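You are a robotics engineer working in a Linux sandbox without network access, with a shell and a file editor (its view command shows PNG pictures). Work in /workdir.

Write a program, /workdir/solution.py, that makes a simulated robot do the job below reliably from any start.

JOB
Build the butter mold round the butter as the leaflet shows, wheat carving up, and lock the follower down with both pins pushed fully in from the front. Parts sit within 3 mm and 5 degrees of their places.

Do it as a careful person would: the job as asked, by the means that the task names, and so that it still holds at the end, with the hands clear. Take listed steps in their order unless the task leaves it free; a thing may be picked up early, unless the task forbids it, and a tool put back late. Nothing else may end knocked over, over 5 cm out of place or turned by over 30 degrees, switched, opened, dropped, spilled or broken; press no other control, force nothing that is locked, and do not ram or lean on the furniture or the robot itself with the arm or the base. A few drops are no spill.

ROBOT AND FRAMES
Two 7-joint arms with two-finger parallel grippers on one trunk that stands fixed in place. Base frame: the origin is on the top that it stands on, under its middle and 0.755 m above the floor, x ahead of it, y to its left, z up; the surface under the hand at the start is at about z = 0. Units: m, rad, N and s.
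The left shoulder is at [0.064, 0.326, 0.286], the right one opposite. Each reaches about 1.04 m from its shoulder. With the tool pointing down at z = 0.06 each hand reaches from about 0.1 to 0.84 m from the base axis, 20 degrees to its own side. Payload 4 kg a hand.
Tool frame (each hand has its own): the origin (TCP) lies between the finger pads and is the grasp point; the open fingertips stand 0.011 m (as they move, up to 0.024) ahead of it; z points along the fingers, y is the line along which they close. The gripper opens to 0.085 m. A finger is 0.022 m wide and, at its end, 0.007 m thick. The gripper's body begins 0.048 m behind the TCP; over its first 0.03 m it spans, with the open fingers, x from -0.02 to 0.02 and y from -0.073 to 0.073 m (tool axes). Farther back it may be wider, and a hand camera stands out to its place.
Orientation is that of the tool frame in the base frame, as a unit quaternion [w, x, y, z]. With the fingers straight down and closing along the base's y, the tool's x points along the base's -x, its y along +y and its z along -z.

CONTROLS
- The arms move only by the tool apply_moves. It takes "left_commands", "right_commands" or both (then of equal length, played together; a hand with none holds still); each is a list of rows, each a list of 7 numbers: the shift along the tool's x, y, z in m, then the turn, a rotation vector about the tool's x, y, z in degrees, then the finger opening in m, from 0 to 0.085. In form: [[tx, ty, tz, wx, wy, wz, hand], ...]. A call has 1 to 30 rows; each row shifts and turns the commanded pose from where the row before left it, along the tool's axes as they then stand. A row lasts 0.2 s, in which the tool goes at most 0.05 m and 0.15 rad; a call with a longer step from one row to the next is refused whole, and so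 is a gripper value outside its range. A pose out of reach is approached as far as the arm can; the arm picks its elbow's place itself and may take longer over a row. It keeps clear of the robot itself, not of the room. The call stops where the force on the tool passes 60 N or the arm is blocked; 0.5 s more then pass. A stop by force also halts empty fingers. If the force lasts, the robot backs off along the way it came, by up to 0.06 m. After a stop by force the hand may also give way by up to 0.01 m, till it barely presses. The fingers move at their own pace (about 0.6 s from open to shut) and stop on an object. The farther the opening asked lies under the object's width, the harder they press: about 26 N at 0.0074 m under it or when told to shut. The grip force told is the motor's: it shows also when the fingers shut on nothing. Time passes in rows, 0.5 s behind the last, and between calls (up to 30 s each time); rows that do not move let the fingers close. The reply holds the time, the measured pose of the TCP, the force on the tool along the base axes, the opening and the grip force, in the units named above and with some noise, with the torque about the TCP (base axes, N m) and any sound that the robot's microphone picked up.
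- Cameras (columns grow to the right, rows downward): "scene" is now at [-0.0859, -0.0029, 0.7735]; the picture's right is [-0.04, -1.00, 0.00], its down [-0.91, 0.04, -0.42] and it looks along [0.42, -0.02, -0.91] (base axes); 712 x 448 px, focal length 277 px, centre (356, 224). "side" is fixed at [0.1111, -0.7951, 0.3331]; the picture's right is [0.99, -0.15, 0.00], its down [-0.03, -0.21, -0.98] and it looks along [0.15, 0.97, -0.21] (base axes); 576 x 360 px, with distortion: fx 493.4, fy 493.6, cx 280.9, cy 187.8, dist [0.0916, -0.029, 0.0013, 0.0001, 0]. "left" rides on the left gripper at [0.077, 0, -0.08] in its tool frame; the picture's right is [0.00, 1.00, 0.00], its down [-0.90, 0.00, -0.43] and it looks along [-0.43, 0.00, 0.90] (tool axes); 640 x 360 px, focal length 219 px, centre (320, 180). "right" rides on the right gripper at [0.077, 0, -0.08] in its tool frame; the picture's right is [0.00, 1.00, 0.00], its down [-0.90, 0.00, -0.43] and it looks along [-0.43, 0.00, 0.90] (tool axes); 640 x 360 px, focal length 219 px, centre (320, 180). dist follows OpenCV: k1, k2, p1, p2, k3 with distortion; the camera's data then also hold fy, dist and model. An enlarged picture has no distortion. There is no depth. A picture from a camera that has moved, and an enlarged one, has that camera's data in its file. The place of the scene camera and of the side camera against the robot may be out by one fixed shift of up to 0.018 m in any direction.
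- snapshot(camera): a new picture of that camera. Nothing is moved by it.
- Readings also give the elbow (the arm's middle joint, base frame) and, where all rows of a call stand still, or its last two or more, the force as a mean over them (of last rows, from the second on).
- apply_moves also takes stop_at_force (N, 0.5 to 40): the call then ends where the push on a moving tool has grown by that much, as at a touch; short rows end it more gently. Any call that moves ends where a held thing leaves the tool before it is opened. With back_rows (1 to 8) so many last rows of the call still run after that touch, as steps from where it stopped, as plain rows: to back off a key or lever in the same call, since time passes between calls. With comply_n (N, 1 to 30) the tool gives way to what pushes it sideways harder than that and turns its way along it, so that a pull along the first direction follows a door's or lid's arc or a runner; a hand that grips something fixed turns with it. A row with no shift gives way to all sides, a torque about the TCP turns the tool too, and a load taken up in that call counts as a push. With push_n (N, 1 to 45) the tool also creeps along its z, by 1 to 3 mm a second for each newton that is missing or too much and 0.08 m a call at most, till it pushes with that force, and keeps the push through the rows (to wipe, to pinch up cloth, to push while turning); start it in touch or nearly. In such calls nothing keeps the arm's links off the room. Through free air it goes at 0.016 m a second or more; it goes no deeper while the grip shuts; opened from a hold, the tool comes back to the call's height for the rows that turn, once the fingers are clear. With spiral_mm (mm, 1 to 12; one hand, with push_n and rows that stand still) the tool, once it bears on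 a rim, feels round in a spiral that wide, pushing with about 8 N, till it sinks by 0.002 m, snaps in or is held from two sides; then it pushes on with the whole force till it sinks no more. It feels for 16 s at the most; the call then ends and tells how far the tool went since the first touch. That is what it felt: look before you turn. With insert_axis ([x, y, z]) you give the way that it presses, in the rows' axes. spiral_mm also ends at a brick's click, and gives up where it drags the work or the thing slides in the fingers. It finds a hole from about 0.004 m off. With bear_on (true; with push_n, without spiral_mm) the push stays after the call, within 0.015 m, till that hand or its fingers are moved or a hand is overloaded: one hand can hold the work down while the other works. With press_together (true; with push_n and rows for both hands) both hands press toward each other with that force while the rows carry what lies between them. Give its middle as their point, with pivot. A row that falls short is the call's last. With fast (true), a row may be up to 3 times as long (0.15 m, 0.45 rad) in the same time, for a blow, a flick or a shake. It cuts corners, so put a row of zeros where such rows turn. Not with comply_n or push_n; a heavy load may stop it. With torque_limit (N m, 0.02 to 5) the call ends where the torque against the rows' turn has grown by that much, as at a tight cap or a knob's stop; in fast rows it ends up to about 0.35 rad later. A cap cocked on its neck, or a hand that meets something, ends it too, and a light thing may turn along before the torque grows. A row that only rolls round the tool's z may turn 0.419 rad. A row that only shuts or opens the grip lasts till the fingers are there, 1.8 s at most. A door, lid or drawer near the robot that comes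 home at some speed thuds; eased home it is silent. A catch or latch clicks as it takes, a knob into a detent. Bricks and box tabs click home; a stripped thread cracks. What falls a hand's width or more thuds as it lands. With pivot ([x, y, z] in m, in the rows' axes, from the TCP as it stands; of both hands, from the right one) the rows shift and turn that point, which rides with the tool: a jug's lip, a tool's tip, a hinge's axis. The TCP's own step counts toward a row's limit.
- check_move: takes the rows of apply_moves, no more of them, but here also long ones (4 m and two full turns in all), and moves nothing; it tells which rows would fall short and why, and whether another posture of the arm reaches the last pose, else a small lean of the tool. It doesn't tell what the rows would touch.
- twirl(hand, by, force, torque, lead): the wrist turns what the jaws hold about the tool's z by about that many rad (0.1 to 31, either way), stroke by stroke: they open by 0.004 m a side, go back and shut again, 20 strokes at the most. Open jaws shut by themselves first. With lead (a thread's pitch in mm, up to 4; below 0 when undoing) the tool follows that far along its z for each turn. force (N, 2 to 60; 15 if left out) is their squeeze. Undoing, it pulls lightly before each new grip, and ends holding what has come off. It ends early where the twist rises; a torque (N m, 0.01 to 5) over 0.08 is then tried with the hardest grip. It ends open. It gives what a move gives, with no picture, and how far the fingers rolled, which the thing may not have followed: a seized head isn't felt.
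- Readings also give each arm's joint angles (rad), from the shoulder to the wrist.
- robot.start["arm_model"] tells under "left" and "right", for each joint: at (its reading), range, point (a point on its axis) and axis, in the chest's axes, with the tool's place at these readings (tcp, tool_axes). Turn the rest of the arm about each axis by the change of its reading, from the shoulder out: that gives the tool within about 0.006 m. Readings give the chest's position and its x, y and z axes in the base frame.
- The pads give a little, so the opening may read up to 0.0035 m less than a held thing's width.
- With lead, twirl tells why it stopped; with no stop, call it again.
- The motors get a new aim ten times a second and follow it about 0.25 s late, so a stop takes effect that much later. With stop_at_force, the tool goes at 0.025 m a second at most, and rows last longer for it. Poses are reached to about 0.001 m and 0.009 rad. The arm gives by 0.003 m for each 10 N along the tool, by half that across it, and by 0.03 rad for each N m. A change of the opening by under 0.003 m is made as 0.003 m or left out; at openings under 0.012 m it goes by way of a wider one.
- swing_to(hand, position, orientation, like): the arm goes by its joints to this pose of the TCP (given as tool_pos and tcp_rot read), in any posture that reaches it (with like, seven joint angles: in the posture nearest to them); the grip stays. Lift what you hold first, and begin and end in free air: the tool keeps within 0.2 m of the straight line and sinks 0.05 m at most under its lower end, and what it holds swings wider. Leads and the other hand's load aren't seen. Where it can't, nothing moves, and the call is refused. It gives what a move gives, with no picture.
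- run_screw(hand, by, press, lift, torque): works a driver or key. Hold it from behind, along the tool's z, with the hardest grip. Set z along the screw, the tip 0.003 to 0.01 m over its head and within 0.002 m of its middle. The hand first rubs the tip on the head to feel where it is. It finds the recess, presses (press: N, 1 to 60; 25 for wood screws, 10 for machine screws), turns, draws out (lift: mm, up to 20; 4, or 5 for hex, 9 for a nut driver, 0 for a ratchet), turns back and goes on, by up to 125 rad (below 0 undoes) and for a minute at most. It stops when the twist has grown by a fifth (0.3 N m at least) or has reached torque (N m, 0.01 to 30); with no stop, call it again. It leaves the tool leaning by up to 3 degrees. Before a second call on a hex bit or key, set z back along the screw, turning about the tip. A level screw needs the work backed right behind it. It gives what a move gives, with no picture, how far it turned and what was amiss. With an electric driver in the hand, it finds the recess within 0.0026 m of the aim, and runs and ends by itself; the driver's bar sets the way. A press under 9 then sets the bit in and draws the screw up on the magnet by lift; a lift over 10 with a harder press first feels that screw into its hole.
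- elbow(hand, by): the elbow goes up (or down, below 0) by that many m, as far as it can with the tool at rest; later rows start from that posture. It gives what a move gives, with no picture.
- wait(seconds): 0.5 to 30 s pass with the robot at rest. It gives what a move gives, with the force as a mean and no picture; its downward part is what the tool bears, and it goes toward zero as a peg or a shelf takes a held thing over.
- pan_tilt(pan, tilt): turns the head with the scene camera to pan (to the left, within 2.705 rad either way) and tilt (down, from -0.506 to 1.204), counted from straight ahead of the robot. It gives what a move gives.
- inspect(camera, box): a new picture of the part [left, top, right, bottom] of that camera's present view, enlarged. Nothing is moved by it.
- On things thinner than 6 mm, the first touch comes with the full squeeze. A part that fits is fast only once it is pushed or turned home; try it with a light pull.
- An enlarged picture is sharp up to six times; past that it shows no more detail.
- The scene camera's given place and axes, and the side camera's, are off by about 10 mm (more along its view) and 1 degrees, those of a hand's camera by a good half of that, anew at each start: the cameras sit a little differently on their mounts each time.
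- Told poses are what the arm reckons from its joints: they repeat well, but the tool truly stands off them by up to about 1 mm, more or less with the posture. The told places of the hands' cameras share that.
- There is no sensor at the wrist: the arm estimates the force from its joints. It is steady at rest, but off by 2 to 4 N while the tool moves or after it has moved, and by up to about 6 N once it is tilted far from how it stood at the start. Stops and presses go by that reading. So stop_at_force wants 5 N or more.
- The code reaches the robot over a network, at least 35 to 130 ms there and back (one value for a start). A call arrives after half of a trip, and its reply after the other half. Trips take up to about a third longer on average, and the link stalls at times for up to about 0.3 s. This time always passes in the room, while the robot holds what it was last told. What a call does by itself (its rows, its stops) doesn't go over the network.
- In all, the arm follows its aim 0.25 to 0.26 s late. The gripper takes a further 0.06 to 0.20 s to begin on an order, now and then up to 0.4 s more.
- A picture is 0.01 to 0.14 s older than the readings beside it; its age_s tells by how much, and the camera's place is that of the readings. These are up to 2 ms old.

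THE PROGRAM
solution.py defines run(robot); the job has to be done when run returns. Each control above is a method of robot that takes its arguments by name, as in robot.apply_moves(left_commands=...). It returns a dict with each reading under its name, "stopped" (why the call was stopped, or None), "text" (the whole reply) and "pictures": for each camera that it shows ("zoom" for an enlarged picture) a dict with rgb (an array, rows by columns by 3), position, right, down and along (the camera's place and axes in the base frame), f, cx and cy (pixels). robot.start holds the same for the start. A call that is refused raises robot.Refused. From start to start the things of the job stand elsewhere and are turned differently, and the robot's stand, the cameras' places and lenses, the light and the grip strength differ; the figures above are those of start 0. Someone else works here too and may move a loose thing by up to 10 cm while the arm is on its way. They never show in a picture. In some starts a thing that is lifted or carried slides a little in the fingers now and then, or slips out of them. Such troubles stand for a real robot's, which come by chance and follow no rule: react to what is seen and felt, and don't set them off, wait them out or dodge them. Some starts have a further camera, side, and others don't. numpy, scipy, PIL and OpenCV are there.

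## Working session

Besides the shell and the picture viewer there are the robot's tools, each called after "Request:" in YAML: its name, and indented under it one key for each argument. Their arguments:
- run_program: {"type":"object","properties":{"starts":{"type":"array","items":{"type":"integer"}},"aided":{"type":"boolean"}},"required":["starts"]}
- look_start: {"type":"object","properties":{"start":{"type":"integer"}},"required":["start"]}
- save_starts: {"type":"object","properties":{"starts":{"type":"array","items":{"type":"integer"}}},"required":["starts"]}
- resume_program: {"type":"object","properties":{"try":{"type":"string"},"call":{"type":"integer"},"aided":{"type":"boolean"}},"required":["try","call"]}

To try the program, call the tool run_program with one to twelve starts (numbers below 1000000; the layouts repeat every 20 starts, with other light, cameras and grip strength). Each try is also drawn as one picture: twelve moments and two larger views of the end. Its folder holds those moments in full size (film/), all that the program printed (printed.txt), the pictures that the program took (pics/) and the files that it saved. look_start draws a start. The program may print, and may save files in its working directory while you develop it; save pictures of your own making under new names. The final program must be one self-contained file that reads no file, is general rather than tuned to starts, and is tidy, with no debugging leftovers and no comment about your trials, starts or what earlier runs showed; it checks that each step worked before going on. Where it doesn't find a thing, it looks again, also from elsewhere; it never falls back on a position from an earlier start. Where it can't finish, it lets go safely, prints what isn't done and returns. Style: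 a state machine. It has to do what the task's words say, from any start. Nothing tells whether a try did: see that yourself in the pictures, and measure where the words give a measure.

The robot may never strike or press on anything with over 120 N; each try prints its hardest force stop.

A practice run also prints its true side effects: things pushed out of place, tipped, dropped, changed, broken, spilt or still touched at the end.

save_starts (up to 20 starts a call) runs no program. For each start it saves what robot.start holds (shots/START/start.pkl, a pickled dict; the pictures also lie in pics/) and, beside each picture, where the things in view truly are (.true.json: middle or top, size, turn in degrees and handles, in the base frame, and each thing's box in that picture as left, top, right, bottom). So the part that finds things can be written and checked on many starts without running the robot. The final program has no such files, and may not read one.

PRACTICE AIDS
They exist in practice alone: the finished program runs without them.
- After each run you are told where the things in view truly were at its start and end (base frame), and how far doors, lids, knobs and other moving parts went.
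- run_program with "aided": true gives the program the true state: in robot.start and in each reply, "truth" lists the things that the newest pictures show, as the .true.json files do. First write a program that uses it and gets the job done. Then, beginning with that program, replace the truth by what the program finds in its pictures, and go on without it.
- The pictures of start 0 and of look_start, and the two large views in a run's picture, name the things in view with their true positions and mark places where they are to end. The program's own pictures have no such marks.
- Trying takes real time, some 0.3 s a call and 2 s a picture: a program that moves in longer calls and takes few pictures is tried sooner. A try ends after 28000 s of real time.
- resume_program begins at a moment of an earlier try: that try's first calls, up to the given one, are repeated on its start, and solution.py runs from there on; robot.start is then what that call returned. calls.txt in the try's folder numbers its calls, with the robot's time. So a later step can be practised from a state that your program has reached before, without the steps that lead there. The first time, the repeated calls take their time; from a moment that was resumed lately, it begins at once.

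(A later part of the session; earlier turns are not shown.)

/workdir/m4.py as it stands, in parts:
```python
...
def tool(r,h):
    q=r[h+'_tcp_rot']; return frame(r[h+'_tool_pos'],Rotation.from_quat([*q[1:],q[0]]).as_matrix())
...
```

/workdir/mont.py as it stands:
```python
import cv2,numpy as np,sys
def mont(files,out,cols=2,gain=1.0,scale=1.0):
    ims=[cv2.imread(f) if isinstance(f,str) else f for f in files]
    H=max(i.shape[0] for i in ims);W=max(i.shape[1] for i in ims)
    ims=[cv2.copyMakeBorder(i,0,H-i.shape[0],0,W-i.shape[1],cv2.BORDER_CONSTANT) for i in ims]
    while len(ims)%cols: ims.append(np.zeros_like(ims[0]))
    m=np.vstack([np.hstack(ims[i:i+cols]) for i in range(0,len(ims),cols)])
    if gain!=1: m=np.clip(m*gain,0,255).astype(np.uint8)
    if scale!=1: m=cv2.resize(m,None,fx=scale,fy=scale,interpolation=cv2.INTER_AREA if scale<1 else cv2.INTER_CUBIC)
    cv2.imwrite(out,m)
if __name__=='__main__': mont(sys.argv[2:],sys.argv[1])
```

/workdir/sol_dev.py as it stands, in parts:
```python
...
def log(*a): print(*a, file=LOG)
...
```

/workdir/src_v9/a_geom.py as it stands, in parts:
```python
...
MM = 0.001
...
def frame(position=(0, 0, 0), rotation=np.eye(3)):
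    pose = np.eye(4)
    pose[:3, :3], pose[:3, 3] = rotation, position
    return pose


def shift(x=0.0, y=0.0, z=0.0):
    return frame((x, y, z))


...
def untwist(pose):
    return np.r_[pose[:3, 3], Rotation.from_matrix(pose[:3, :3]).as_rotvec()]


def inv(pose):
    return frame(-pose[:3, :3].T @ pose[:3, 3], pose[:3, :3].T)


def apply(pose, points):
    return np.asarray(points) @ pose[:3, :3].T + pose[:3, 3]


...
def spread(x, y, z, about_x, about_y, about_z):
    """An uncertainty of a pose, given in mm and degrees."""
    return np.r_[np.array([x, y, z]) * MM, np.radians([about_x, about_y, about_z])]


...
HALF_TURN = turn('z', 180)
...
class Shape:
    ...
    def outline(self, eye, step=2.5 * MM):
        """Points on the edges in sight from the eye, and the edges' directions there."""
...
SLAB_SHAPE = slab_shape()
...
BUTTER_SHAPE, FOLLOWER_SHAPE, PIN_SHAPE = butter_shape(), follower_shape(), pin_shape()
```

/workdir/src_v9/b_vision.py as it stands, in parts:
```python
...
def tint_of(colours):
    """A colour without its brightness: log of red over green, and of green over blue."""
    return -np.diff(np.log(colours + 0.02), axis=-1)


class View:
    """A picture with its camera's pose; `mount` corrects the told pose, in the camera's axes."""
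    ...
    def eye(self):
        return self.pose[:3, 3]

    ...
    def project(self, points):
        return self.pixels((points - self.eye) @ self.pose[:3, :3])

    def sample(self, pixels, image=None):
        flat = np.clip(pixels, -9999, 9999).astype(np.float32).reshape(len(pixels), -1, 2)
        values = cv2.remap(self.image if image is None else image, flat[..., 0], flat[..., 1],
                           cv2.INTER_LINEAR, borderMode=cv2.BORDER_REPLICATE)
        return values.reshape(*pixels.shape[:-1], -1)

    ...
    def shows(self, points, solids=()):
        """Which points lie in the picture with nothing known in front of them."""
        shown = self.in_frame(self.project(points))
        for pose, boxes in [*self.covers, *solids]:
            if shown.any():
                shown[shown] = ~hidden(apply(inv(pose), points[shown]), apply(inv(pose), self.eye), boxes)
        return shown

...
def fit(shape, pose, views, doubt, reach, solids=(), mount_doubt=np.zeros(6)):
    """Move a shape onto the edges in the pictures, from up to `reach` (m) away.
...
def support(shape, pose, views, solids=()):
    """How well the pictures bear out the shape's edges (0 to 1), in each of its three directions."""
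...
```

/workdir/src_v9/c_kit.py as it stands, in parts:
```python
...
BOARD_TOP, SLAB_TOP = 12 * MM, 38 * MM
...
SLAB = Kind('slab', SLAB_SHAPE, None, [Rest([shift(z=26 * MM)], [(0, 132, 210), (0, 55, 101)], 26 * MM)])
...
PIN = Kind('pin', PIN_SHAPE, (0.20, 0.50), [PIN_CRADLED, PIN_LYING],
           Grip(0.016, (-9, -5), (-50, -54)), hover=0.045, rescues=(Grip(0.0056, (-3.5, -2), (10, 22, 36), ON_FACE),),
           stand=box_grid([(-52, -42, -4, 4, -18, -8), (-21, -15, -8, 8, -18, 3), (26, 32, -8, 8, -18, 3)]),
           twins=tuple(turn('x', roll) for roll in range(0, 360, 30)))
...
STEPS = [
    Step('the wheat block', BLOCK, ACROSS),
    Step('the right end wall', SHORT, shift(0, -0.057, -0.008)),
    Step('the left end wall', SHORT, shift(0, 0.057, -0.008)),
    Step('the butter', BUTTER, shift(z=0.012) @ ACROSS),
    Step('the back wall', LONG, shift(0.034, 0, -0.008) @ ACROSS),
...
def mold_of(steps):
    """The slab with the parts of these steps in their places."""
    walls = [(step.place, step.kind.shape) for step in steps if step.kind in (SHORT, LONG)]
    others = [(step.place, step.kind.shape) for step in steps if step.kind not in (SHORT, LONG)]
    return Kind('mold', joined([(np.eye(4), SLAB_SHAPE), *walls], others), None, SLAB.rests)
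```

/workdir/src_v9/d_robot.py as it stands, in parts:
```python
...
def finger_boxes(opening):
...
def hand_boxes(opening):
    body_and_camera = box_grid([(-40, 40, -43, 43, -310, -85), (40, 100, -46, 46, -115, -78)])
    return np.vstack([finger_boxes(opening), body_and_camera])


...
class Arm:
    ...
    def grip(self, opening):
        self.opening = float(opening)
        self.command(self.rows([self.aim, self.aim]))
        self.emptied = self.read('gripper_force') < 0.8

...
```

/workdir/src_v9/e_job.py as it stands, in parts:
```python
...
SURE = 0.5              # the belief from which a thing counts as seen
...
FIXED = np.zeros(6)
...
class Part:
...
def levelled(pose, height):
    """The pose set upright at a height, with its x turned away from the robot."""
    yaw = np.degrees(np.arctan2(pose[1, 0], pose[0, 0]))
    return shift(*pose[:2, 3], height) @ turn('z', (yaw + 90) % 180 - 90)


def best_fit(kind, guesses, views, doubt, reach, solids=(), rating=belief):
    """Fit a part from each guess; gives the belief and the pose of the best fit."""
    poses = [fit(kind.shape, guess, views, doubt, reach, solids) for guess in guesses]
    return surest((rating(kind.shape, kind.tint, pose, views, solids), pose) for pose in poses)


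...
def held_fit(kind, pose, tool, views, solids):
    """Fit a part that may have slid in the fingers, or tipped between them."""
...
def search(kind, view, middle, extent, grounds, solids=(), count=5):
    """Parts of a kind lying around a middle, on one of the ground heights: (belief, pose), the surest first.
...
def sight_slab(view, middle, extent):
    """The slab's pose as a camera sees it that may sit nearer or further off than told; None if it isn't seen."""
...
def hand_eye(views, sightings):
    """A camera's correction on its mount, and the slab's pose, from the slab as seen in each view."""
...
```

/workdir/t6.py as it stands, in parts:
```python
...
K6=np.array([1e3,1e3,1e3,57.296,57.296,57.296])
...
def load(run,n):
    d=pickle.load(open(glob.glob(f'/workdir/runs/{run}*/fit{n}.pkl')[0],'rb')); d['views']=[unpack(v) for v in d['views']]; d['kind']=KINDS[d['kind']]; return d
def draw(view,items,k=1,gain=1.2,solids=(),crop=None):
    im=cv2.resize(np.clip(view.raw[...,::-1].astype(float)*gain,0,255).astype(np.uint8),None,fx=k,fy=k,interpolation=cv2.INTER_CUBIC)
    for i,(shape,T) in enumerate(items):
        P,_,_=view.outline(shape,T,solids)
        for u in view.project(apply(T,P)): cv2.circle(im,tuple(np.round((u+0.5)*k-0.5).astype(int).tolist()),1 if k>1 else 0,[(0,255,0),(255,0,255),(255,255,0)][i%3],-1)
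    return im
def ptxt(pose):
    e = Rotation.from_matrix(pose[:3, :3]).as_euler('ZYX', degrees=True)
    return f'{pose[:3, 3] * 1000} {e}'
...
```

View /tmp/s813.png

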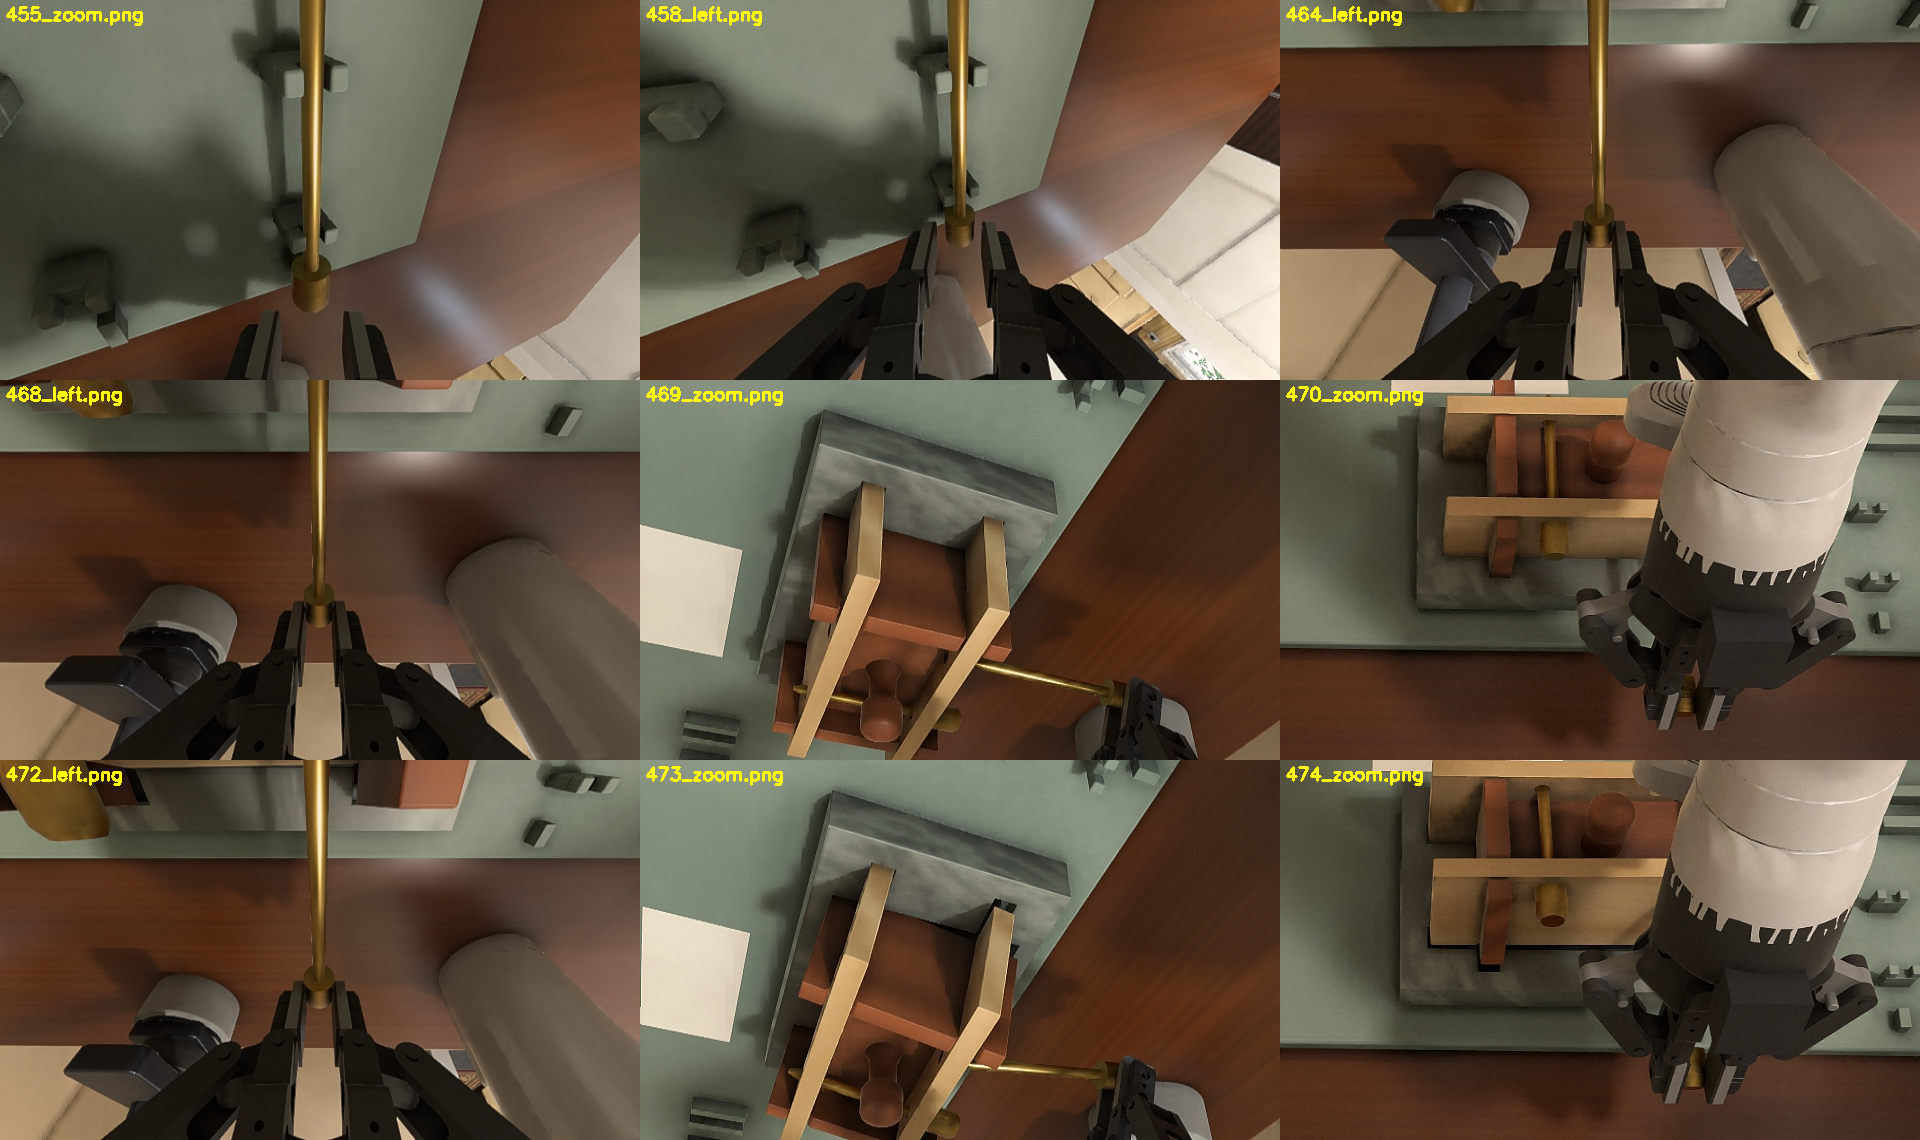

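```bash
cd /workdir; cat runs/062_start813/pics/469_zoom.json; echo; ls runs/062_start813/pics/*.png | sed 's/.*\///' | head -24 | tr '\n' ' '; cat src/a_geom.py; cat src/z_dev.py; cat build.sh
```

```text
{"position": [0.3558, -0.4472, 0.3184], "right": [-0.9392, -0.3433, 0.0034], "down": [-0.1853, 0.5156, 0.8366], "along": [-0.2889, 0.7851, -0.5479], "f": 710.5, "cx": 295.7, "cy": 291.9, "age_s": 0.117}
000_left.png 000_right.png 000_scene.png 000_side.png 002_scene.png 012_zoom.png 015_left.png 018_left.png 020_left.png 023_left.png 025_left.png 028_left.png 035_right.png 038_right.png 040_right.png 043_right.png 045_right.png 048_right.png 051_zoom.png 052_zoom.png 058_zoom.png 061_zoom.png 064_right.png 071_right.png """Builds the butter mold round the butter, and locks the follower down with the two pins.

Each part is a small model of boxes and edges that is fitted to the cameras' pictures. `Job` is the state
machine. After learning how the cameras sit, it goes through the leaflet's steps, each by the states

    find_part -> plan_grasp -> approach -> take -> carry -> insert -> let_go -> check (-> push_pin)

A part that was moved or has slipped out is looked for from all sides (survey), and is passed from hand to
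hand if it lies the wrong way up (hand_over). A pin that hangs part way in is slid on (straighten_pin).
"""

import copy
import itertools
from dataclasses import dataclass, field, replace

import cv2
import numpy as np
from scipy import ndimage
from scipy.optimize import least_squares
from scipy.spatial.distance import cdist
from scipy.spatial.transform import Rotation

MM = 0.001


# ---------------------------------------------------------------- poses (4 x 4 matrices)

def unit(v):
    v = np.asarray(v, float)
    return v / np.maximum(np.linalg.norm(v, axis=-1, keepdims=True), 1e-12)


def frame(position=(0, 0, 0), rotation=np.eye(3)):
    pose = np.eye(4)
    pose[:3, :3], pose[:3, 3] = rotation, position
    return pose


def shift(x=0.0, y=0.0, z=0.0):
    return frame((x, y, z))


def turn(axis, degrees):
    return frame(rotation=Rotation.from_euler(axis, degrees, degrees=True).as_matrix())


def twist(v):
    """The pose for a shift v[:3] and a rotation vector v[3:]."""
    return frame(v[:3], Rotation.from_rotvec(v[3:]).as_matrix())


def untwist(pose):
    return np.r_[pose[:3, 3], Rotation.from_matrix(pose[:3, :3]).as_rotvec()]


def inv(pose):
    return frame(-pose[:3, :3].T @ pose[:3, 3], pose[:3, :3].T)


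def apply(pose, points):
    return np.asarray(points) @ pose[:3, :3].T + pose[:3, 3]


def at_height(pose, z):
    return shift(z=z - pose[2, 3]) @ pose


def apart(a, b):
    """Distance (m) and angle (degrees) between two poses."""
    step = untwist(inv(a) @ b)
    return np.linalg.norm(step[:3]), np.degrees(np.linalg.norm(step[3:]))


def spread(x, y, z, about_x, about_y, about_z):
    """An uncertainty of a pose, given in mm and degrees."""
    return np.r_[np.array([x, y, z]) * MM, np.radians([about_x, about_y, about_z])]


UP = np.array([0.0, 0.0, 1.0])
DOWN = turn('y', 180)
HALF_TURN = turn('z', 180)


# ---------------------------------------------------------------- shapes (given in mm)

def box_grid(boxes):
    """Boxes (x0, x1, y0, y1, z0, z1) in mm as an array of ranges in m."""
    return np.sort(np.array(boxes, float).reshape(-1, 3, 2), axis=-1) * MM


def mirrored(box, axis):
    other = list(box)
    other[2 * axis:2 * axis + 2] = -box[2 * axis + 1], -box[2 * axis]
    return [box, tuple(other)]


def carve(solid, cuts=()):
    """Cut boxes out of a box. Gives what is left as boxes, and its outer edges."""
    boxes = box_grid([solid, *cuts])
    grid = [np.unique(boxes[:, axis]) for axis in range(3)]
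    middles = np.stack(np.meshgrid(*[(g[1:] + g[:-1]) / 2 for g in grid], indexing='ij'), -1)
    within = [((middles > box[:, 0]) & (middles < box[:, 1])).all(-1) for box in boxes]
    full = within[0] & (np.sum(within, axis=0) == 1)
    cells = [[grid[axis][i:i + 2] for axis, i in enumerate(cell)] for cell in np.argwhere(full)]
    edges = []
    for a in range(3):
        b, c = (a + 1) % 3, (a + 2) % 3
        filled = np.pad(full, 1).transpose(a, b, c)[1:-1].astype(int)
        around = filled[:, 1:, 1:] + filled[:, :-1, 1:] + filled[:, 1:, :-1] + filled[:, :-1, :-1]
        for j, k in itertools.product(range(len(grid[b])), range(len(grid[c]))):
            for ends in np.flatnonzero(np.diff(np.r_[0, around[:, j, k] == 1, 0])).reshape(-1, 2):
                edge = np.zeros((2, 3))
                edge[:, a], edge[:, b], edge[:, c] = grid[a][ends], grid[b][j], grid[c][k]
                edges.append(edge)
    return np.array(cells), np.array(edges)


def circle(middle, axis, radius, sides=24):
    """The corners of a circle, the first one twice."""
    u = unit(np.cross(axis, [0.3, 0.5, 0.8]))
    angles = np.linspace(0, 2 * np.pi, sides + 1)[:, None]
    return middle + radius * (np.cos(angles) * u + np.sin(angles) * np.cross(unit(axis), u))


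def chain(corners):
    """The edges from each corner to the next."""
    return list(zip(corners[:-1], corners[1:]))


def beam(a, b, radius):
    """A pose and a box that hold a rod from a to b."""
    along = unit(b - a)
    side = unit(np.cross(along, [0.3, 0.5, 0.8]))
    box = [[(-radius, radius), (-radius, radius), (-radius, np.linalg.norm(b - a) + radius)]]
    return frame(a, np.stack([side, np.cross(along, side), along], 1)), np.array(box)


def cloud(boxes, step=0.006, edges_only=False):
    """Points on the faces of boxes, or on their edges only."""
    points = []
    for box in boxes:
        lines = [np.linspace(low, high, 2 + int((high - low) / step)) for low, high in box]
        grid = np.stack(np.meshgrid(*lines, indexing='ij'), -1).reshape(-1, 3)
        points.append(grid[(np.isclose(grid, box[:, 0]) | np.isclose(grid, box[:, 1])).sum(1) > edges_only])
    return np.vstack(points)


def hidden(points, eye, boxes):
    """Which points have one of the boxes between them and the eye."""
    rays = (eye - points).T
    length = np.linalg.norm(rays, axis=0)
    rays = np.where(np.abs(rays) < 1e-9, 1e-9, rays) / length
    behind = np.ones(len(points), bool)
    for some in (np.stack([boxes[..., 0].min(0), boxes[..., 1].max(0)], -1)[None], boxes):      # their hull first
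        low, high = (some.T[..., None] - points.T[:, None, behind]) / rays[:, None, behind]
        enters, leaves = np.minimum(low, high).max(0), np.maximum(low, high).min(0)
        behind[behind] = ((leaves > np.maximum(enters, 0.6 * MM) + 1e-5) & (enters < length[behind])).any(0)
    return behind


def clearance(points, solids):
    """The least distance from points to solids, each a pose and boxes; below 0 if inside."""
    least = np.inf
    for pose, boxes in solids:
        local = apply(inv(pose), points)
        near = ((local > boxes[..., 0].min(0) - 0.02) & (local < boxes[..., 1].max(0) + 0.02)).all(1)
        out = np.abs(local[near, None] - boxes.mean(-1)) - np.diff(boxes)[..., 0] / 2
        distance = np.linalg.norm(np.maximum(out, 0), axis=-1) + np.minimum(out.max(-1), 0)
        least = min(least, distance.min(initial=0.02))
    return least


class Shape:
    """A thing as boxes within it, boxes around it (its bulk), and its straight and curved edges."""

    def __init__(self, boxes, edges=(), curved=lambda eye: [], bulk=None):
        self.boxes, self.edges, self.curved = boxes, np.reshape(edges, (-1, 2, 3)), curved
        self.bulk = boxes if bulk is None else box_grid(bulk)
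        self.corners = cloud(self.bulk, 1.0)
        inner = boxes.mean(-1, keepdims=True) + 0.7 * (boxes - boxes.mean(-1, keepdims=True))
        self.core = cloud(inner, 0.008)
        halo = cloud(self.bulk + [-4 * MM, 4 * MM], 0.008, edges_only=True)
        self.halo = halo[[clearance(point[None], [(np.eye(4), self.bulk)]) > 5 * MM for point in halo]]

    def outline(self, eye, step=2.5 * MM):
        """Points on the edges in sight from the eye, and the edges' directions there."""
        edges = np.vstack([self.edges, np.reshape(self.curved(eye), (-1, 2, 3))])
        runs = edges[:, 1] - edges[:, 0]
        counts = np.maximum(1, (np.linalg.norm(runs, axis=1) / step).astype(int))
        which = np.repeat(np.arange(len(edges)), counts)
        shares = np.concatenate([np.arange(1, n + 1) / (n + 1) for n in counts])
        points = edges[which, 0] + shares[:, None] * runs[which]
        seen = ~hidden(points, eye, self.boxes)
        return points[seen], unit(runs[which])[seen]


def flanks(eye, a, b, radius_a, radius_b):
    """The two lines that bound a cylinder or cone from a to b, seen from the eye."""
    side = unit(np.cross(b - a, a - eye))
    return [(a + s * radius_a * side, b + s * radius_b * side) for s in (1, -1)]


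def slab_shape():
    grooves = mirrored((27.4, 40.8, -90.9, 90.9, -8, 0), 0) + mirrored((-54.9, 54.9, 50.5, 63.8, -8, 0), 1)
    boxes, edges = carve((-66, 66, -105, 105, -26, 0), grooves)
    return Shape(boxes, edges[(edges[..., 2] == 0).all(1)])


def butter_shape(width=50.0):
    radius, half = 4 * MM, width / 2
    (core,), edges = carve((-43.5, 43.5, 4 - half, half - 4, 4, 18))

    def curved(eye):
        lines = [(a, line) for a, b in edges for line in flanks(eye, a, b, radius, radius)]
        return [line for a, line in lines if ((line[0] - a) * (a - core.mean(-1)) > -1e-12).all()]

    within = box_grid([(-46, 46, 1.5 - half, half - 1.5, 1.5, 20.5)])
    return Shape(within, curved=curved, bulk=[(-47.5, 47.5, -25, 25, 0, 22)])


def follower_shape():
    plate, edges = carve((-50.5, 50.5, -27.5, 27.5, 0, 10))
    foot, stem_low, stem_high, knob_low, knob_high = np.outer([10, 16, 30, 37, 48], [0, 0, MM])
    knob = np.vstack([circle(middle, foot, 7 * MM, 36) for middle in (knob_low, knob_high)])

    def curved(eye):
        outward = circle(0, knob.mean(0) - eye, 5 * MM, 36)
        return (chain(knob[(outward @ knob.T).argmax(1)] + outward)
                + flanks(eye, stem_low, stem_high, 7.5 * MM, 7.5 * MM))

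    within = box_grid([(-5, 5, -5, 5, 10, 36), (-10.5, 10.5, -5, 5, 36, 49), (-5, 5, -10.5, 10.5, 36, 49)])
    return Shape(np.vstack([plate, within]), [*edges, *chain(circle(foot, foot, 10.3 * MM))], curved,
                 bulk=[(-50.5, 50.5, -27.5, 27.5, 0, 10), (-12, 12, -12, 12, 10, 54)])


def pin_shape():
    end, neck, taper, tip = np.outer([-54, -34, 48, 54], [MM, 0, 0])
    head, shaft, point = 7.7 * MM, 2.8 * MM, 1.3 * MM

    def curved(eye):
        return (flanks(eye, end, neck, head, head) + flanks(eye, neck, taper, shaft, shaft)
                + flanks(eye, taper, tip, shaft, point))

    within = box_grid([(x0, x1, -r, r, -r, r) for x0, x1, r in ((-54, -34, 5.4), (-34, 49, 1.9), (49, 54, 0.9))])
    rims = chain(circle(end, tip, head)) + chain(circle(neck, tip, head)) + chain(circle(tip, tip, point, 12))
    return Shape(within, rims, curved, bulk=[(-54, -34, -8, 8, -8, 8), (-34, 54, -3, 3, -3, 3)])


def joined(outlined, others):
    """One shape from (pose, shape) pairs that stand square to each other; the others only hide edges."""
    boxes = [np.sort(apply(pose, shape.boxes.swapaxes(1, 2)).swapaxes(1, 2)) for pose, shape in outlined + others]
    return Shape(np.vstack(boxes), np.vstack([apply(pose, shape.edges) for pose, shape in outlined]))


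SLAB_SHAPE = slab_shape()
BLOCK_SHAPE = Shape(*carve((-50, 50, -27, 27, 0, 12)))
SHORT_SHAPE = Shape(*carve((-54, 54, -6, 6, 0, 68), mirrored((27.4, 40.6, -6, 6, 34, 68), 0)))
LONG_SHAPE = Shape(*carve((-90, 90, -6, 6, 0, 68), mirrored((50.5, 63.9, -6, 6, 0, 34.5), 0)))
BUTTER_SHAPE, FOLLOWER_SHAPE, PIN_SHAPE = butter_shape(), follower_shape(), pin_shape()


# ---- development logging
import pickle, time, os
np.set_printoptions(precision=1, suppress=True, linewidth=220)
K6 = np.array([1e3, 1e3, 1e3, 57.296, 57.296, 57.296])
LOG = open('log.txt', 'w', buffering=1); TRUTH = {}; COUNT = [0]
def log(*a): print(*a, file=LOG)
KEY = {'wheat': BLOCK, 'short': SHORT, 'long': LONG, 'worked': BUTTER, 'follower': FOLLOWER, 'pin': PIN, 'slab': SLAB}
class Spy:
    def __init__(s, robot): s.robot = robot; s.start = robot.start; s.Refused = robot.Refused; s.n = 0; s.last = {}
    def __getattr__(s, name):
        def call(**kw):
            s.n += 1
            try: r = getattr(s.robot, name)(**kw)
            except s.Refused as e: log('    REFUSED', name, e); raise
            if name == 'check_move' and 'fall short' in r['text']: log('    check:', r['text'].replace(' hand would fall short', '')[:110])
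            if r.get('stopped'): log(f'    #{s.n} {name} stopped:', r['stopped'][:95])
            if name == 'swing_to': log('    swing', kw['hand'], s.last.get(kw['hand'] + '_joint angles'), '->', r[kw['hand'] + '_joint angles'])
            if 'clock' in r:
                s.last = r
                ex = [l for l in r['text'].split('\n') if not l.startswith(('stopped', 'left', 'right', 'chest', 'head', 'clock'))]
                if ex: log(f'    #{s.n} text', str(ex)[:200])
            if r.get('truth') and r.get('pictures'):
                t = r['truth']; t = t['things'] if isinstance(t, dict) else t
                for k, kind in KEY.items():
                    new = [u for u in t if k in u['name']]
                    if new: TRUTH[kind] = new
            return r
        return call
def versus(kind, pose):
    kind = KINDS.get(kind.name, SLAB)
    if kind not in TRUTH: return ''
    b = kind.shape.corners; c = apply(pose, (b.min(0) + b.max(0)) / 2)
    if kind is SLAB: c = c + [0, 0, 0.003]
    t = min(TRUTH[kind], key=lambda t: np.linalg.norm(t['centre'] - c))
    return f"err {(c - t['centre']) * 1000} (true yaw {t['yaw']} tilt {t['tilt']})"
def ptxt(pose):
    e = Rotation.from_matrix(pose[:3, :3]).as_euler('ZYX', degrees=True)
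    return f'{pose[:3, 3] * 1000} {e}'
def pack(v): return dict(png=cv2.imencode('.png', v.raw)[1], pose=v.pose, f=v.f, centre=v.centre, covers=v.covers, grey=v.grey)
_vinit = View.__init__
def vinit(s, picture, *a, **k): _vinit(s, picture, *a, **k); s.raw = picture['rgb']
View.__init__ = vinit
_best = best_fit
def best_fit(kind, guesses, views, doubt, reach, solids=(), rating=belief):
    import sys
    sure, pose = _best(kind, guesses, views, doubt, reach, solids, rating)
    who = sys._getframe(1).f_code.co_name
    if who in ('held_fit', 'seated_fit'): who = sys._getframe(2).f_code.co_name
    return note(who, kind, guesses, views, doubt, reach, solids, sure, pose)
_resting = resting_fit
def resting_fit(kind, guesses, views, reach, solids):
    import sys
    sure, pose = _resting(kind, guesses, views, reach, solids)
    return note(sys._getframe(1).f_code.co_name, kind, guesses, views, LOOSE, reach, solids, sure, pose)
def note(who, kind, guesses, views, doubt, reach, solids, sure, pose):
    if who not in ('search', 'loose_fit', '<genexpr>', 'free_fit') and (who != 'still_there' or sure < 0.65):
        COUNT[0] += 1
        log(f'    [{COUNT[0]}] {who} {kind.name} {sure:.2f}', [round(float(belief(kind.shape, kind.tint, pose, [v], solids)), 2) for v in views] if len(views) > 1 else '', ptxt(pose), versus(kind, pose))
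        if who not in ('measure_mold', 'still_there') or sure < 0.6:
            pickle.dump(dict(kind=kind.name, guesses=guesses, views=[pack(v) for v in views], doubt=doubt, reach=reach, solids=solids, pose=pose, truth=TRUTH.get(kind)), open(f'fit{COUNT[0]}.pkl', 'wb'))
    return sure, pose
_free = free_fit
def free_fit(kind, near, views, slab, solids):
    t = time.time(); sure, pose = _free(kind, near, views, slab, solids); log('    free_fit took', round(time.time() - t))
    return note('survey', kind, near, views, LOOSE, 0, solids, sure, pose)
_search = search
def search(kind, view, middle, extent, *a, **k):
    found = _search(kind, view, middle, extent, *a, **k)
    if kind is not SLAB or not found or found[0][0] < 0.75:
        log('    search', kind.name, extent[0], [(round(float(s), 2), *(p[:3, 3] * 1000).round().astype(int).tolist()) for s, p in found[:4]])
    return found
_pinch = Arm.pinch
STROKES = []
_grip = Arm.grip
def grip(s, o): _grip(s, o); STROKES.append(f"{o * 1000:.1f}>{s.width * 1000:.1f}:{s.read('gripper_force')}")
Arm.grip = grip
def pinch(s, w): STROKES.clear(); r = _pinch(s, w); log('    pinch', ' '.join(STROKES)); return r
Arm.pinch = pinch
_move = Arm.move
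def move(s, *t, **k):
    ok = _move(s, *t, **k)
    if not ok or k.get('guard'): log('    move', s.name, ok, 'off', (s.pose[:3, 3] - t[-1][:3, 3]) * 1000, round(apart(s.pose, t[-1])[1], 1), s.read('force'), s.read('joint angles') if not k.get('guard') else '')
    return ok
Arm.move = move
KINDS = {k.name: k for k in (SLAB, BLOCK, SHORT, LONG, BUTTER, FOLLOWER, PIN)}
def cams(job): return (job.rig.scene, *(a.camera for a in job.rig.arms))
def save(job, spy):
    start = {k: v for k, v in dict(spy.start).items() if k != 'pictures'}; start['pictures'] = {k: dict(v) for k, v in spy.start['pictures'].items()}
    return dict(n=spy.n, start=start, readings={k: v for k, v in job.rig.readings.items() if k != 'pictures'}, cams=[(c.mount, c.grey, c.whole.pose) for c in cams(job)], arms=[(a.aim, a.opening) for a in job.rig.arms],
                slab=job.slab, placed={STEPS.index(k): v for k, v in job.placed.items()}, loose=[(p.kind.name, p.pose) for p in job.loose], stands=job.stands)
def restore(job, st):
    job.rig.readings = st['readings']; job.slab = st['slab']; job.placed = {STEPS[k]: v for k, v in st['placed'].items()}; job.mold = mold_of(job.placed)
    job.loose = [Part(KINDS[k], p) for k, p in st['loose']]; job.stands = st.get('stands', [])
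    for c, v in zip(cams(job), st['cams']): c.mount, c.grey, c.whole.pose = v
    for a, v in zip(job.rig.arms, st['arms']): a.aim, a.opening = v
RESUME = UNTIL = HOOK = LOST = None
def run(robot):
    spy = Spy(robot); t0 = time.time(); trail = []
    if RESUME:
        st = pickle.load(open(RESUME, 'rb')); spy.start = st['start']; job = Job(spy); restore(job, st); spy.n = st['n']
    else: job = Job(spy)
    for name in STATES:
        def wrap(f=getattr(job, name), name=name):
            trail.append(name)
            if name == 'next_step': pickle.dump(save(job, spy), open(f'state{spy.n}.pkl', 'wb')); return f()
            log(f"{name} #{spy.n} t={job.rig.readings['clock']} real={time.time() - t0:.0f}", job.step.name if job.step and name == 'find_part' else '',
                job.grasp.name if name == 'approach' else '', (ptxt(job.part.pose), versus(job.part.kind, job.part.pose)) if name == 'take' else '',
                (job.grasp.arm.width, job.grasp.arm.read('gripper_force')) if name in ('carry', 'insert', 'dropped', 'hand_over') else '')
            return f()
        setattr(job, name, wrap)
    if RESUME: job.prepare = job.next_step
    if LOST:
        job.step = next(s for s in STEPS if s not in job.placed); job.rig.readings = spy.wait(seconds=0.5)
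        for a in job.rig.arms: a.aim, a.opening = a.pose, min(a.width, OPEN)
        for k, p in LOST[1:]:
            p = min((q for q in job.loose if q.kind is k), key=lambda q: np.linalg.norm(q.middle[:2] - np.array(p) * MM), default=None)
            if p: job.loose.remove(p); k.stand is None or job.stands.append((p.pose, k.stand))
        job.part = Part(job.step.kind, shift(*np.array(LOST[0]) * MM)); job.prepare = job.survey
    if HOOK: HOOK(job, spy)
    if UNTIL is not None:
        inner = job.next_step
        job.next_step = lambda: inner() if len(job.placed) < UNTIL else None
    job.run()
    for c in (job.rig.scene, *(a.camera for a in job.rig.arms)): log(c.name, untwist(c.mount) * K6, np.array(c.grey) * 100)
    for s, p in job.placed.items(): log(s.name, untwist(inv(nearest_twin(s.kind, s.place, p)) @ p) * K6)
    print({n: trail.count(n) for n in ('find_part', 'approach', 'carry', 'dropped', 'put_back', 'push_pin', 'hand_over', 'survey', 'straighten_pin')}, round(time.time() - t0))
STATES = [n for n in 'next_step prepare find_slab find_part plan_grasp approach take carry dropped insert put_back let_go check push_pin finish hand_over survey straighten_pin'.split() if hasattr(Job, n)]
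#!/bin/bash
cd /workdir; cat src/a_geom.py src/b_vision.py src/c_kit.py src/d_robot.py src/e_job.py > solution.py
[ "$1" = dev ] && cat src/z_dev.py >> solution.py
[ -n "$2" ] && echo "RESUME = '$(ls /workdir/runs/$2*/state$3.pkl)'" >> solution.py
[ -n "$4" ] && echo "$4" >> solution.py
python3 -m py_compile solution.py && wc -l solution.py
```

```bash
cd /workdir; cat > rp.py <<'EOF'
# offline replay of a clean run from its pictures
from t6 import *
import t6, types
def pic(run,n):
    f=glob.glob(f'/workdir/runs/{run}/pics/{n:03d}_*.png')[0] if isinstance(n,int) else f'/workdir/runs/{run}/pics/{n}.png'
    d=json.load(open(f[:-3]+'json')); d['rgb']=cv2.imread(f)[...,::-1].copy(); return d
def campose(d):
    return frame(d['position'],Rotation.from_matrix(np.stack([d['right'],d['down'],d['along']],1)).as_matrix())
_l=json.load(open('/workdir/start0/pics/000_left.json'))
_t=frame([0.3946,0.2368,0.3405],Rotation.from_quat([-0.001,1.0,0.0,0.001]).as_matrix())
ON_TOOL=inv(_t)@campose(_l)
def mk(run,n,mount=np.eye(4),grey=(0,.1),covers=()):
    d=pic(run,n); v=View(d,mount,covers,grey); v.raw=d['rgb']; v.told=campose(d); return v
def grey_of(slab,views):
    points=apply(slab,SLAB_SHAPE.core)
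    return np.median(tint_of(np.vstack([v.sample(v.project(points))[v.shows(points)] for v in views])),axis=0)
def calib(run,ns,slab):
    views,sight=[],[]
    for n in ns:
        v=mk(run,n); v.covers=[(v.told@inv(ON_TOOL),finger_boxes(0.085))]
        if (pose:=sight_slab(v,slab[:3,3],(0.06,0.06))) is not None:
            views.append(v); sight.append(pose if (inv(levelled(pose,0))@pose)[0,0]>0 else pose@HALF_TURN); slab=levelled(pose,SLAB_TOP)
    mount,slab=hand_eye(views,sight); told=views[0].pose
    for v in views: v.pose=v.pose@mount
    slab=fit(SLAB_SHAPE,slab,views,spread(3,3,0,0,0,1),3*MM,mount_doubt=spread(3,3,3,.5,.5,.5))
    return inv(told)@views[0].pose,grey_of(slab,views),slab
def calib_scene(run,n,slab):
    v=mk(run,n); told=v.pose; pose=sight_slab(v,slab[:3,3],(0.06,0.06))
    v.pose=shift(*slab[:3,3]-pose[:3,3])@told
    fit(SLAB_SHAPE,slab,[v],FIXED,4*MM,mount_doubt=spread(12,12,15,.8,.8,.8))
    return inv(told)@v.pose,grey_of(slab,[v])
EOF
cat > rp1.py <<'EOF'
from rp import *
run='062_start813'
slab=shift(0.265,-0.12,SLAB_TOP)
L=calib(run,[15,18,20,23,25,28],slab); R=calib(run,[35,38,40,43,45,48],L[2]); S=calib_scene(run,51,R[2])
pickle.dump((L,R,S),open('/tmp/cal813.pkl','wb'))
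print(untwist(L[0])*K6,ptxt(L[2]));print(untwist(R[0])*K6,ptxt(R[2]));print(untwist(S[0])*K6)
EOF
python rp1.py
cat > rp2.py <<'EOF'
from rp import *
run='062_start813'
L,R,S=pickle.load(open('/tmp/cal813.pkl','rb'))
slab=L[2]; placed={s:s.place for s in STEPS[:8]}; mold=mold_of(placed)
hold=PIN.grip.hold(-54,-9,0,0)
ims=[]
for own,side,sc in ((403,404,405),(464,465,466),(468,469,470),(472,473,474),(482,483,484)):
    o=mk(run,own,L[0],L[1]); tool=o.told@inv(ON_TOOL); o.covers=[(tool,finger_boxes(0.014))]
    part=Part(PIN,tool@inv(hold)); sol=[part.solid]
    doubt=spread(3,3,.7,.1,.1,1)
    sure,pose=best_fit(mold,[slab],[o],doubt,5*MM,sol)
    print(own,'tool',ptxt(inv(slab)@tool),'mold',round(sure,2),ptxt(pose),len(o.outline(mold.shape,pose,sol)[0]))
    if sure<0.7:
        for _,found in search(mold,o,slab[:3,3],(0.12,0.12),[BOARD_TOP],sol)[:1]:
            sure,pose=best_fit(mold,[slab,levelled(found,SLAB_TOP)],[o],doubt,5*MM,sol); print('   search',sure,ptxt(pose))
    if sure>SURE and own!=482: slab=pose
    views=[o]
    for n,c in ((side,R),(sc,S)):
        v=mk(run,n,c[0],c[1],[(tool,hand_boxes(0.014))]); before=v.pose
        fit(mold.shape,slab,[v],FIXED,4*MM,sol,spread(2,2,2,.15,.15,.15)); s=support(mold.shape,slab,[v],sol)
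        print('   align',n,round(s,2),untwist(inv(before)@v.pose)*K6)
        if s>0.6: views.append(v)
        v.ok=s
    built=[Part(SLAB,slab).solid]+[Part(s.kind,slab@s.place).solid for s in placed]
    if own in (464,468,472):
        sure,p=held_fit(PIN,part.pose,tool,views,built); hold=inv(p)@tool
        print('   pin',round(sure,2),ptxt(inv(slab@STEPS[8].place)@p),'tip',apply(inv(slab@STEPS[8].place)@p,[.054,0,0])*1e3,'hold',ptxt(hold))
        ims+= [cv2.resize(draw(v,[(mold.shape,slab),(PIN_SHAPE,p)],1),(640,380)) for v in (views+[o,o])[:3]]
cv2.imwrite('/tmp/o.png',np.vstack([np.hstack(ims[i:i+3]) for i in range(0,len(ims),3)]))
EOF
python rp2.py
```

```text
[ 0.93  0.86 -2.51  0.29 -0.28  0.06] [ 265.34 -118.78   38.  ] [-0.25  0.    0.  ]
[  2.96  -1.29 -11.87  -0.08   0.11   0.25] [ 263.85 -119.9    38.  ] [-0.25  0.    0.  ]
[ 2.46 -1.59 14.33  0.28 -0.18 -0.55]
403 tool [-22.93   1.88 137.61] [ -89.68   -0.03 -179.82] mold 0.85 [ 265.63 -118.75   38.25] [-0.34  0.06  0.02] 797
   align 404 0.9 [-0.09  0.64  0.01  0.21 -0.14  0.03]
   align 405 0.9 [-2.2  -1.38  0.41  0.01  0.07  0.06]
464 tool [-146.76  -28.51  114.69] [ -0.03  19.71 179.84] mold 0.89 [ 265.72 -119.65   38.21] [-0.17  0.06  0.01] 77
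   align 465 0.9 [-1.25  0.26 -0.5   0.16 -0.04 -0.07]
   align 466 0.87 [-0.19 -0.66  1.1   0.05 -0.01 -0.07]
   pin 0.04 [-179.37    4.03   93.7 ] [179.72 -51.24   0.19] tip [-213.17    4.19  135.81] hold [-45.86   0.04  12.46] [179.97 -31.53 180.  ]
468 tool [-147.02  -30.13   69.56] [  0.21  16.94 179.88] mold 0.7 [ 266.05 -121.16   38.81] [-0.13  0.11  0.03] 96
   align 469 0.9 [-1.38 -0.36 -2.1   0.13  0.01 -0.04]
   align 470 0.86 [ 1.15 -1.15  0.52  0.05  0.01 -0.08]
   pin 0.13 [-155.61    3.     58.16] [-178.89  -81.88   -0.86] tip [-163.24    2.85  111.62] hold [-39.93   0.64   8.63] [ 179.7   -64.99 -179.95]
472 tool [-131.42  -31.43   69.86] [   0.14   16.58 -179.64] mold 0.31 [ 266.23 -121.32   38.87] [-0.27  0.11  0.03] 196
   align 473 0.4 [ 0.16 -1.45  1.36  0.05 -0.01 -0.06]
   align 474 0.57 [ 1.29  0.32 -0.18 -0.02  0.02 -0.04]
   pin 0.12 [-139.99   -0.37   31.21] [-175.57  -81.54   -4.37] tip [-147.91   -0.98   84.63] hold [-12.38   0.21  12.89] [ 179.65  -64.99 -179.95]
482 tool [-23.42   0.86 136.32] [-89.65   0.14 179.99] mold 0.79 [ 265.32 -118.94   38.72] [-0.03  0.05  0.05] 801
   align 483 0.89 [-1.76  0.13 -2.78  0.17  0.02  0.02]
   align 484 0.8 [ 0.04 -1.68 -0.3   0.03  0.07  0.01]
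```

```bash
cd /workdir; python - <<'EOF'
import glob,re,numpy as np,collections
res=collections.defaultdict(list)
for f in sorted(glob.glob('runs/0[56][0-9]_*/log.txt')):
    step=g=state=None; k=0
    for l in open(f):
        if not l.startswith(' '):
            state=l.split()[0]
            if state=='find_part': step=' '.join(l.split()[4:])
            if state=='approach':
                m=re.search(r"\(\('(\w+)', (-?\d+), (\d+), (\d)\), (-?\d+)",l); g=m.groups() if m else None
            k=0
        m=re.search(r'measure_mold mold (\S+) .*err \[(.*?)\]',l)
        if m and state=='insert' and g:
            e=[float(x) for x in m.group(2).split()]; k+=1
            kind='pin' if 'pin' in step else step.replace('the ','').replace('right ','').replace('left ','')
            res[(kind,g[1],g[2],min(k,3) if kind=='pin' else 0)].append([float(m.group(1)),*e])
for key in sorted(res):
    a=np.array(res[key]); print(key,len(a),'sure min/med',a[:,0].min(),np.median(a[:,0]),'mean',a[:,1:].mean(0).round(1),'sd',a[:,1:].std(0).round(2),'max',np.abs(a[:,1:]).max(0))
EOF
sed -i 's/hold=PIN.grip.hold(-54,-9,0,0)/hold=PIN.grip.hold(-54,-9,20,180)/' rp2.py; python rp2.py
```

```text
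('back wall', '0', '0', 0) 24 sure min/med 0.8 0.895 mean [ 0.1 -0.6  0.1] sd [1.14 0.97 0.26] max [2.6 2.6 0.6]
('butter', '0', '0', 0) 24 sure min/med 0.84 0.88 mean [ 0.3 -0.3 -0. ] sd [1.25 1.16 0.38] max [2.4 2.4 1.2]
('end wall', '0', '0', 0) 48 sure min/med 0.77 0.87 mean [ 0.4 -0.3  0.3] sd [1.13 1.34 0.32] max [2.4 2.7 0.8]
('follower', '0', '0', 0) 3 sure min/med 0.84 0.85 mean [0.7 0.5 0.9] sd [0.05 0.17 0.25] max [0.8 0.7 1.2]
('follower', '0', '90', 0) 33 sure min/med 0.82 0.89 mean [ 0.1 -0.8  0.3] sd [1.39 0.92 0.21] max [3.  2.9 0.8]
('front wall', '0', '0', 0) 24 sure min/med 0.83 0.9 mean [ 0.2 -0.4  0.3] sd [1.14 1.19 0.42] max [2.1 3.  1.2]
('pin', '0', '180', 1) 20 sure min/med 0.73 0.85 mean [ 0.6 -0.3  0.2] sd [1.36 1.44 0.17] max [2.8 2.8 0.5]
('pin', '0', '180', 2) 20 sure min/med 0.7 0.82 mean [ 0.7 -0.3  0.1] sd [1.42 1.48 0.25] max [2.8 2.6 0.6]
('pin', '0', '180', 3) 24 sure min/med 0.78 0.835 mean [ 0.5 -0.2  0.1] sd [1.41 1.41 0.24] max [2.8 2.7 0.7]
('pin', '20', '180', 1) 4 sure min/med 0.7 0.95 mean [ 2.  -1.4  0.7] sd [0.84 1.39 0.22] max [3.4 3.2 1. ]
('pin', '20', '180', 2) 4 sure min/med 0.66 0.73 mean [ 2.1 -2.8  1. ] sd [0.77 1.26 0.38] max [3.4 4.4 1.5]
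('pin', '20', '180', 3) 6 sure min/med 0.57 0.745 mean [ 2.3 -1.6  0.9] sd [0.47 1.44 0.21] max [3.2 3.9 1.1]
403 tool [-22.93   1.88 137.61] [ -89.68   -0.03 -179.82] mold 0.85 [ 265.61 -118.74   38.27] [-0.33  0.06  0.01] 765
   align 404 0.9 [-0.13  0.69  0.02  0.22 -0.13  0.03]
   align 405 0.9 [-2.4  -1.35  0.51  0.01  0.09  0.05]
464 tool [-146.75  -28.5   114.67] [ -0.03  19.71 179.85] mold 0.93 [ 265.72 -119.63   38.23] [-0.17  0.06  0.01] 71
   align 465 0.9 [-1.26  0.31 -0.49  0.16 -0.04 -0.06]
   align 466 0.87 [-0.23 -0.66  1.1   0.05 -0.01 -0.08]
   pin 0.78 [-94.73   2.39  42.65] [-0.37  2.76 -0.14] tip [-40.79   2.04  40.06] hold [-47.28   1.07  20.82] [  0.21  16.96 179.99]
468 tool [-147.03  -30.15   69.54] [  0.21  16.94 179.89] mold 0.73 [ 266.06 -121.14   38.83] [-0.13  0.11  0.02] 92
   align 469 0.9 [-1.41 -0.3  -2.09  0.13  0.01 -0.04]
   align 470 0.86 [ 1.13 -1.15  0.53  0.05  0.01 -0.08]
   pin 0.76 [-94.16   1.29  -1.09] [ 0.04  0.39 -0.12] tip [-40.16   1.33  -1.46] hold [-47.42   1.18  20.6 ] [  0.15  16.51 179.99]
472 tool [-131.43  -31.46   69.83] [   0.14   16.58 -179.63] mold 0.31 [ 266.24 -121.3    38.91] [-0.27  0.12  0.02] 192
   align 473 0.39 [ 0.15 -1.43  1.37  0.05 -0.01 -0.06]
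   align 474 0.57 [ 1.27  0.31 -0.16 -0.02  0.02 -0.03]
   pin 0.72 [-76.49  -1.55   4.22] [-0.09  0.07  0.36] tip [-22.49  -1.63   4.16] hold [-48.96   1.12  16.54] [  0.12  16.51 179.99]
482 tool [-23.42   0.83 136.3 ] [-89.65   0.15 179.99] mold 0.84 [ 265.49 -118.98   38.28] [-0.03  0.07  0.04] 653
   align 483 0.89 [-1.79  0.17 -2.77  0.17  0.03  0.02]
   align 484 0.8 [-0.01 -1.75 -0.31  0.02  0.08 -0.  ]
```

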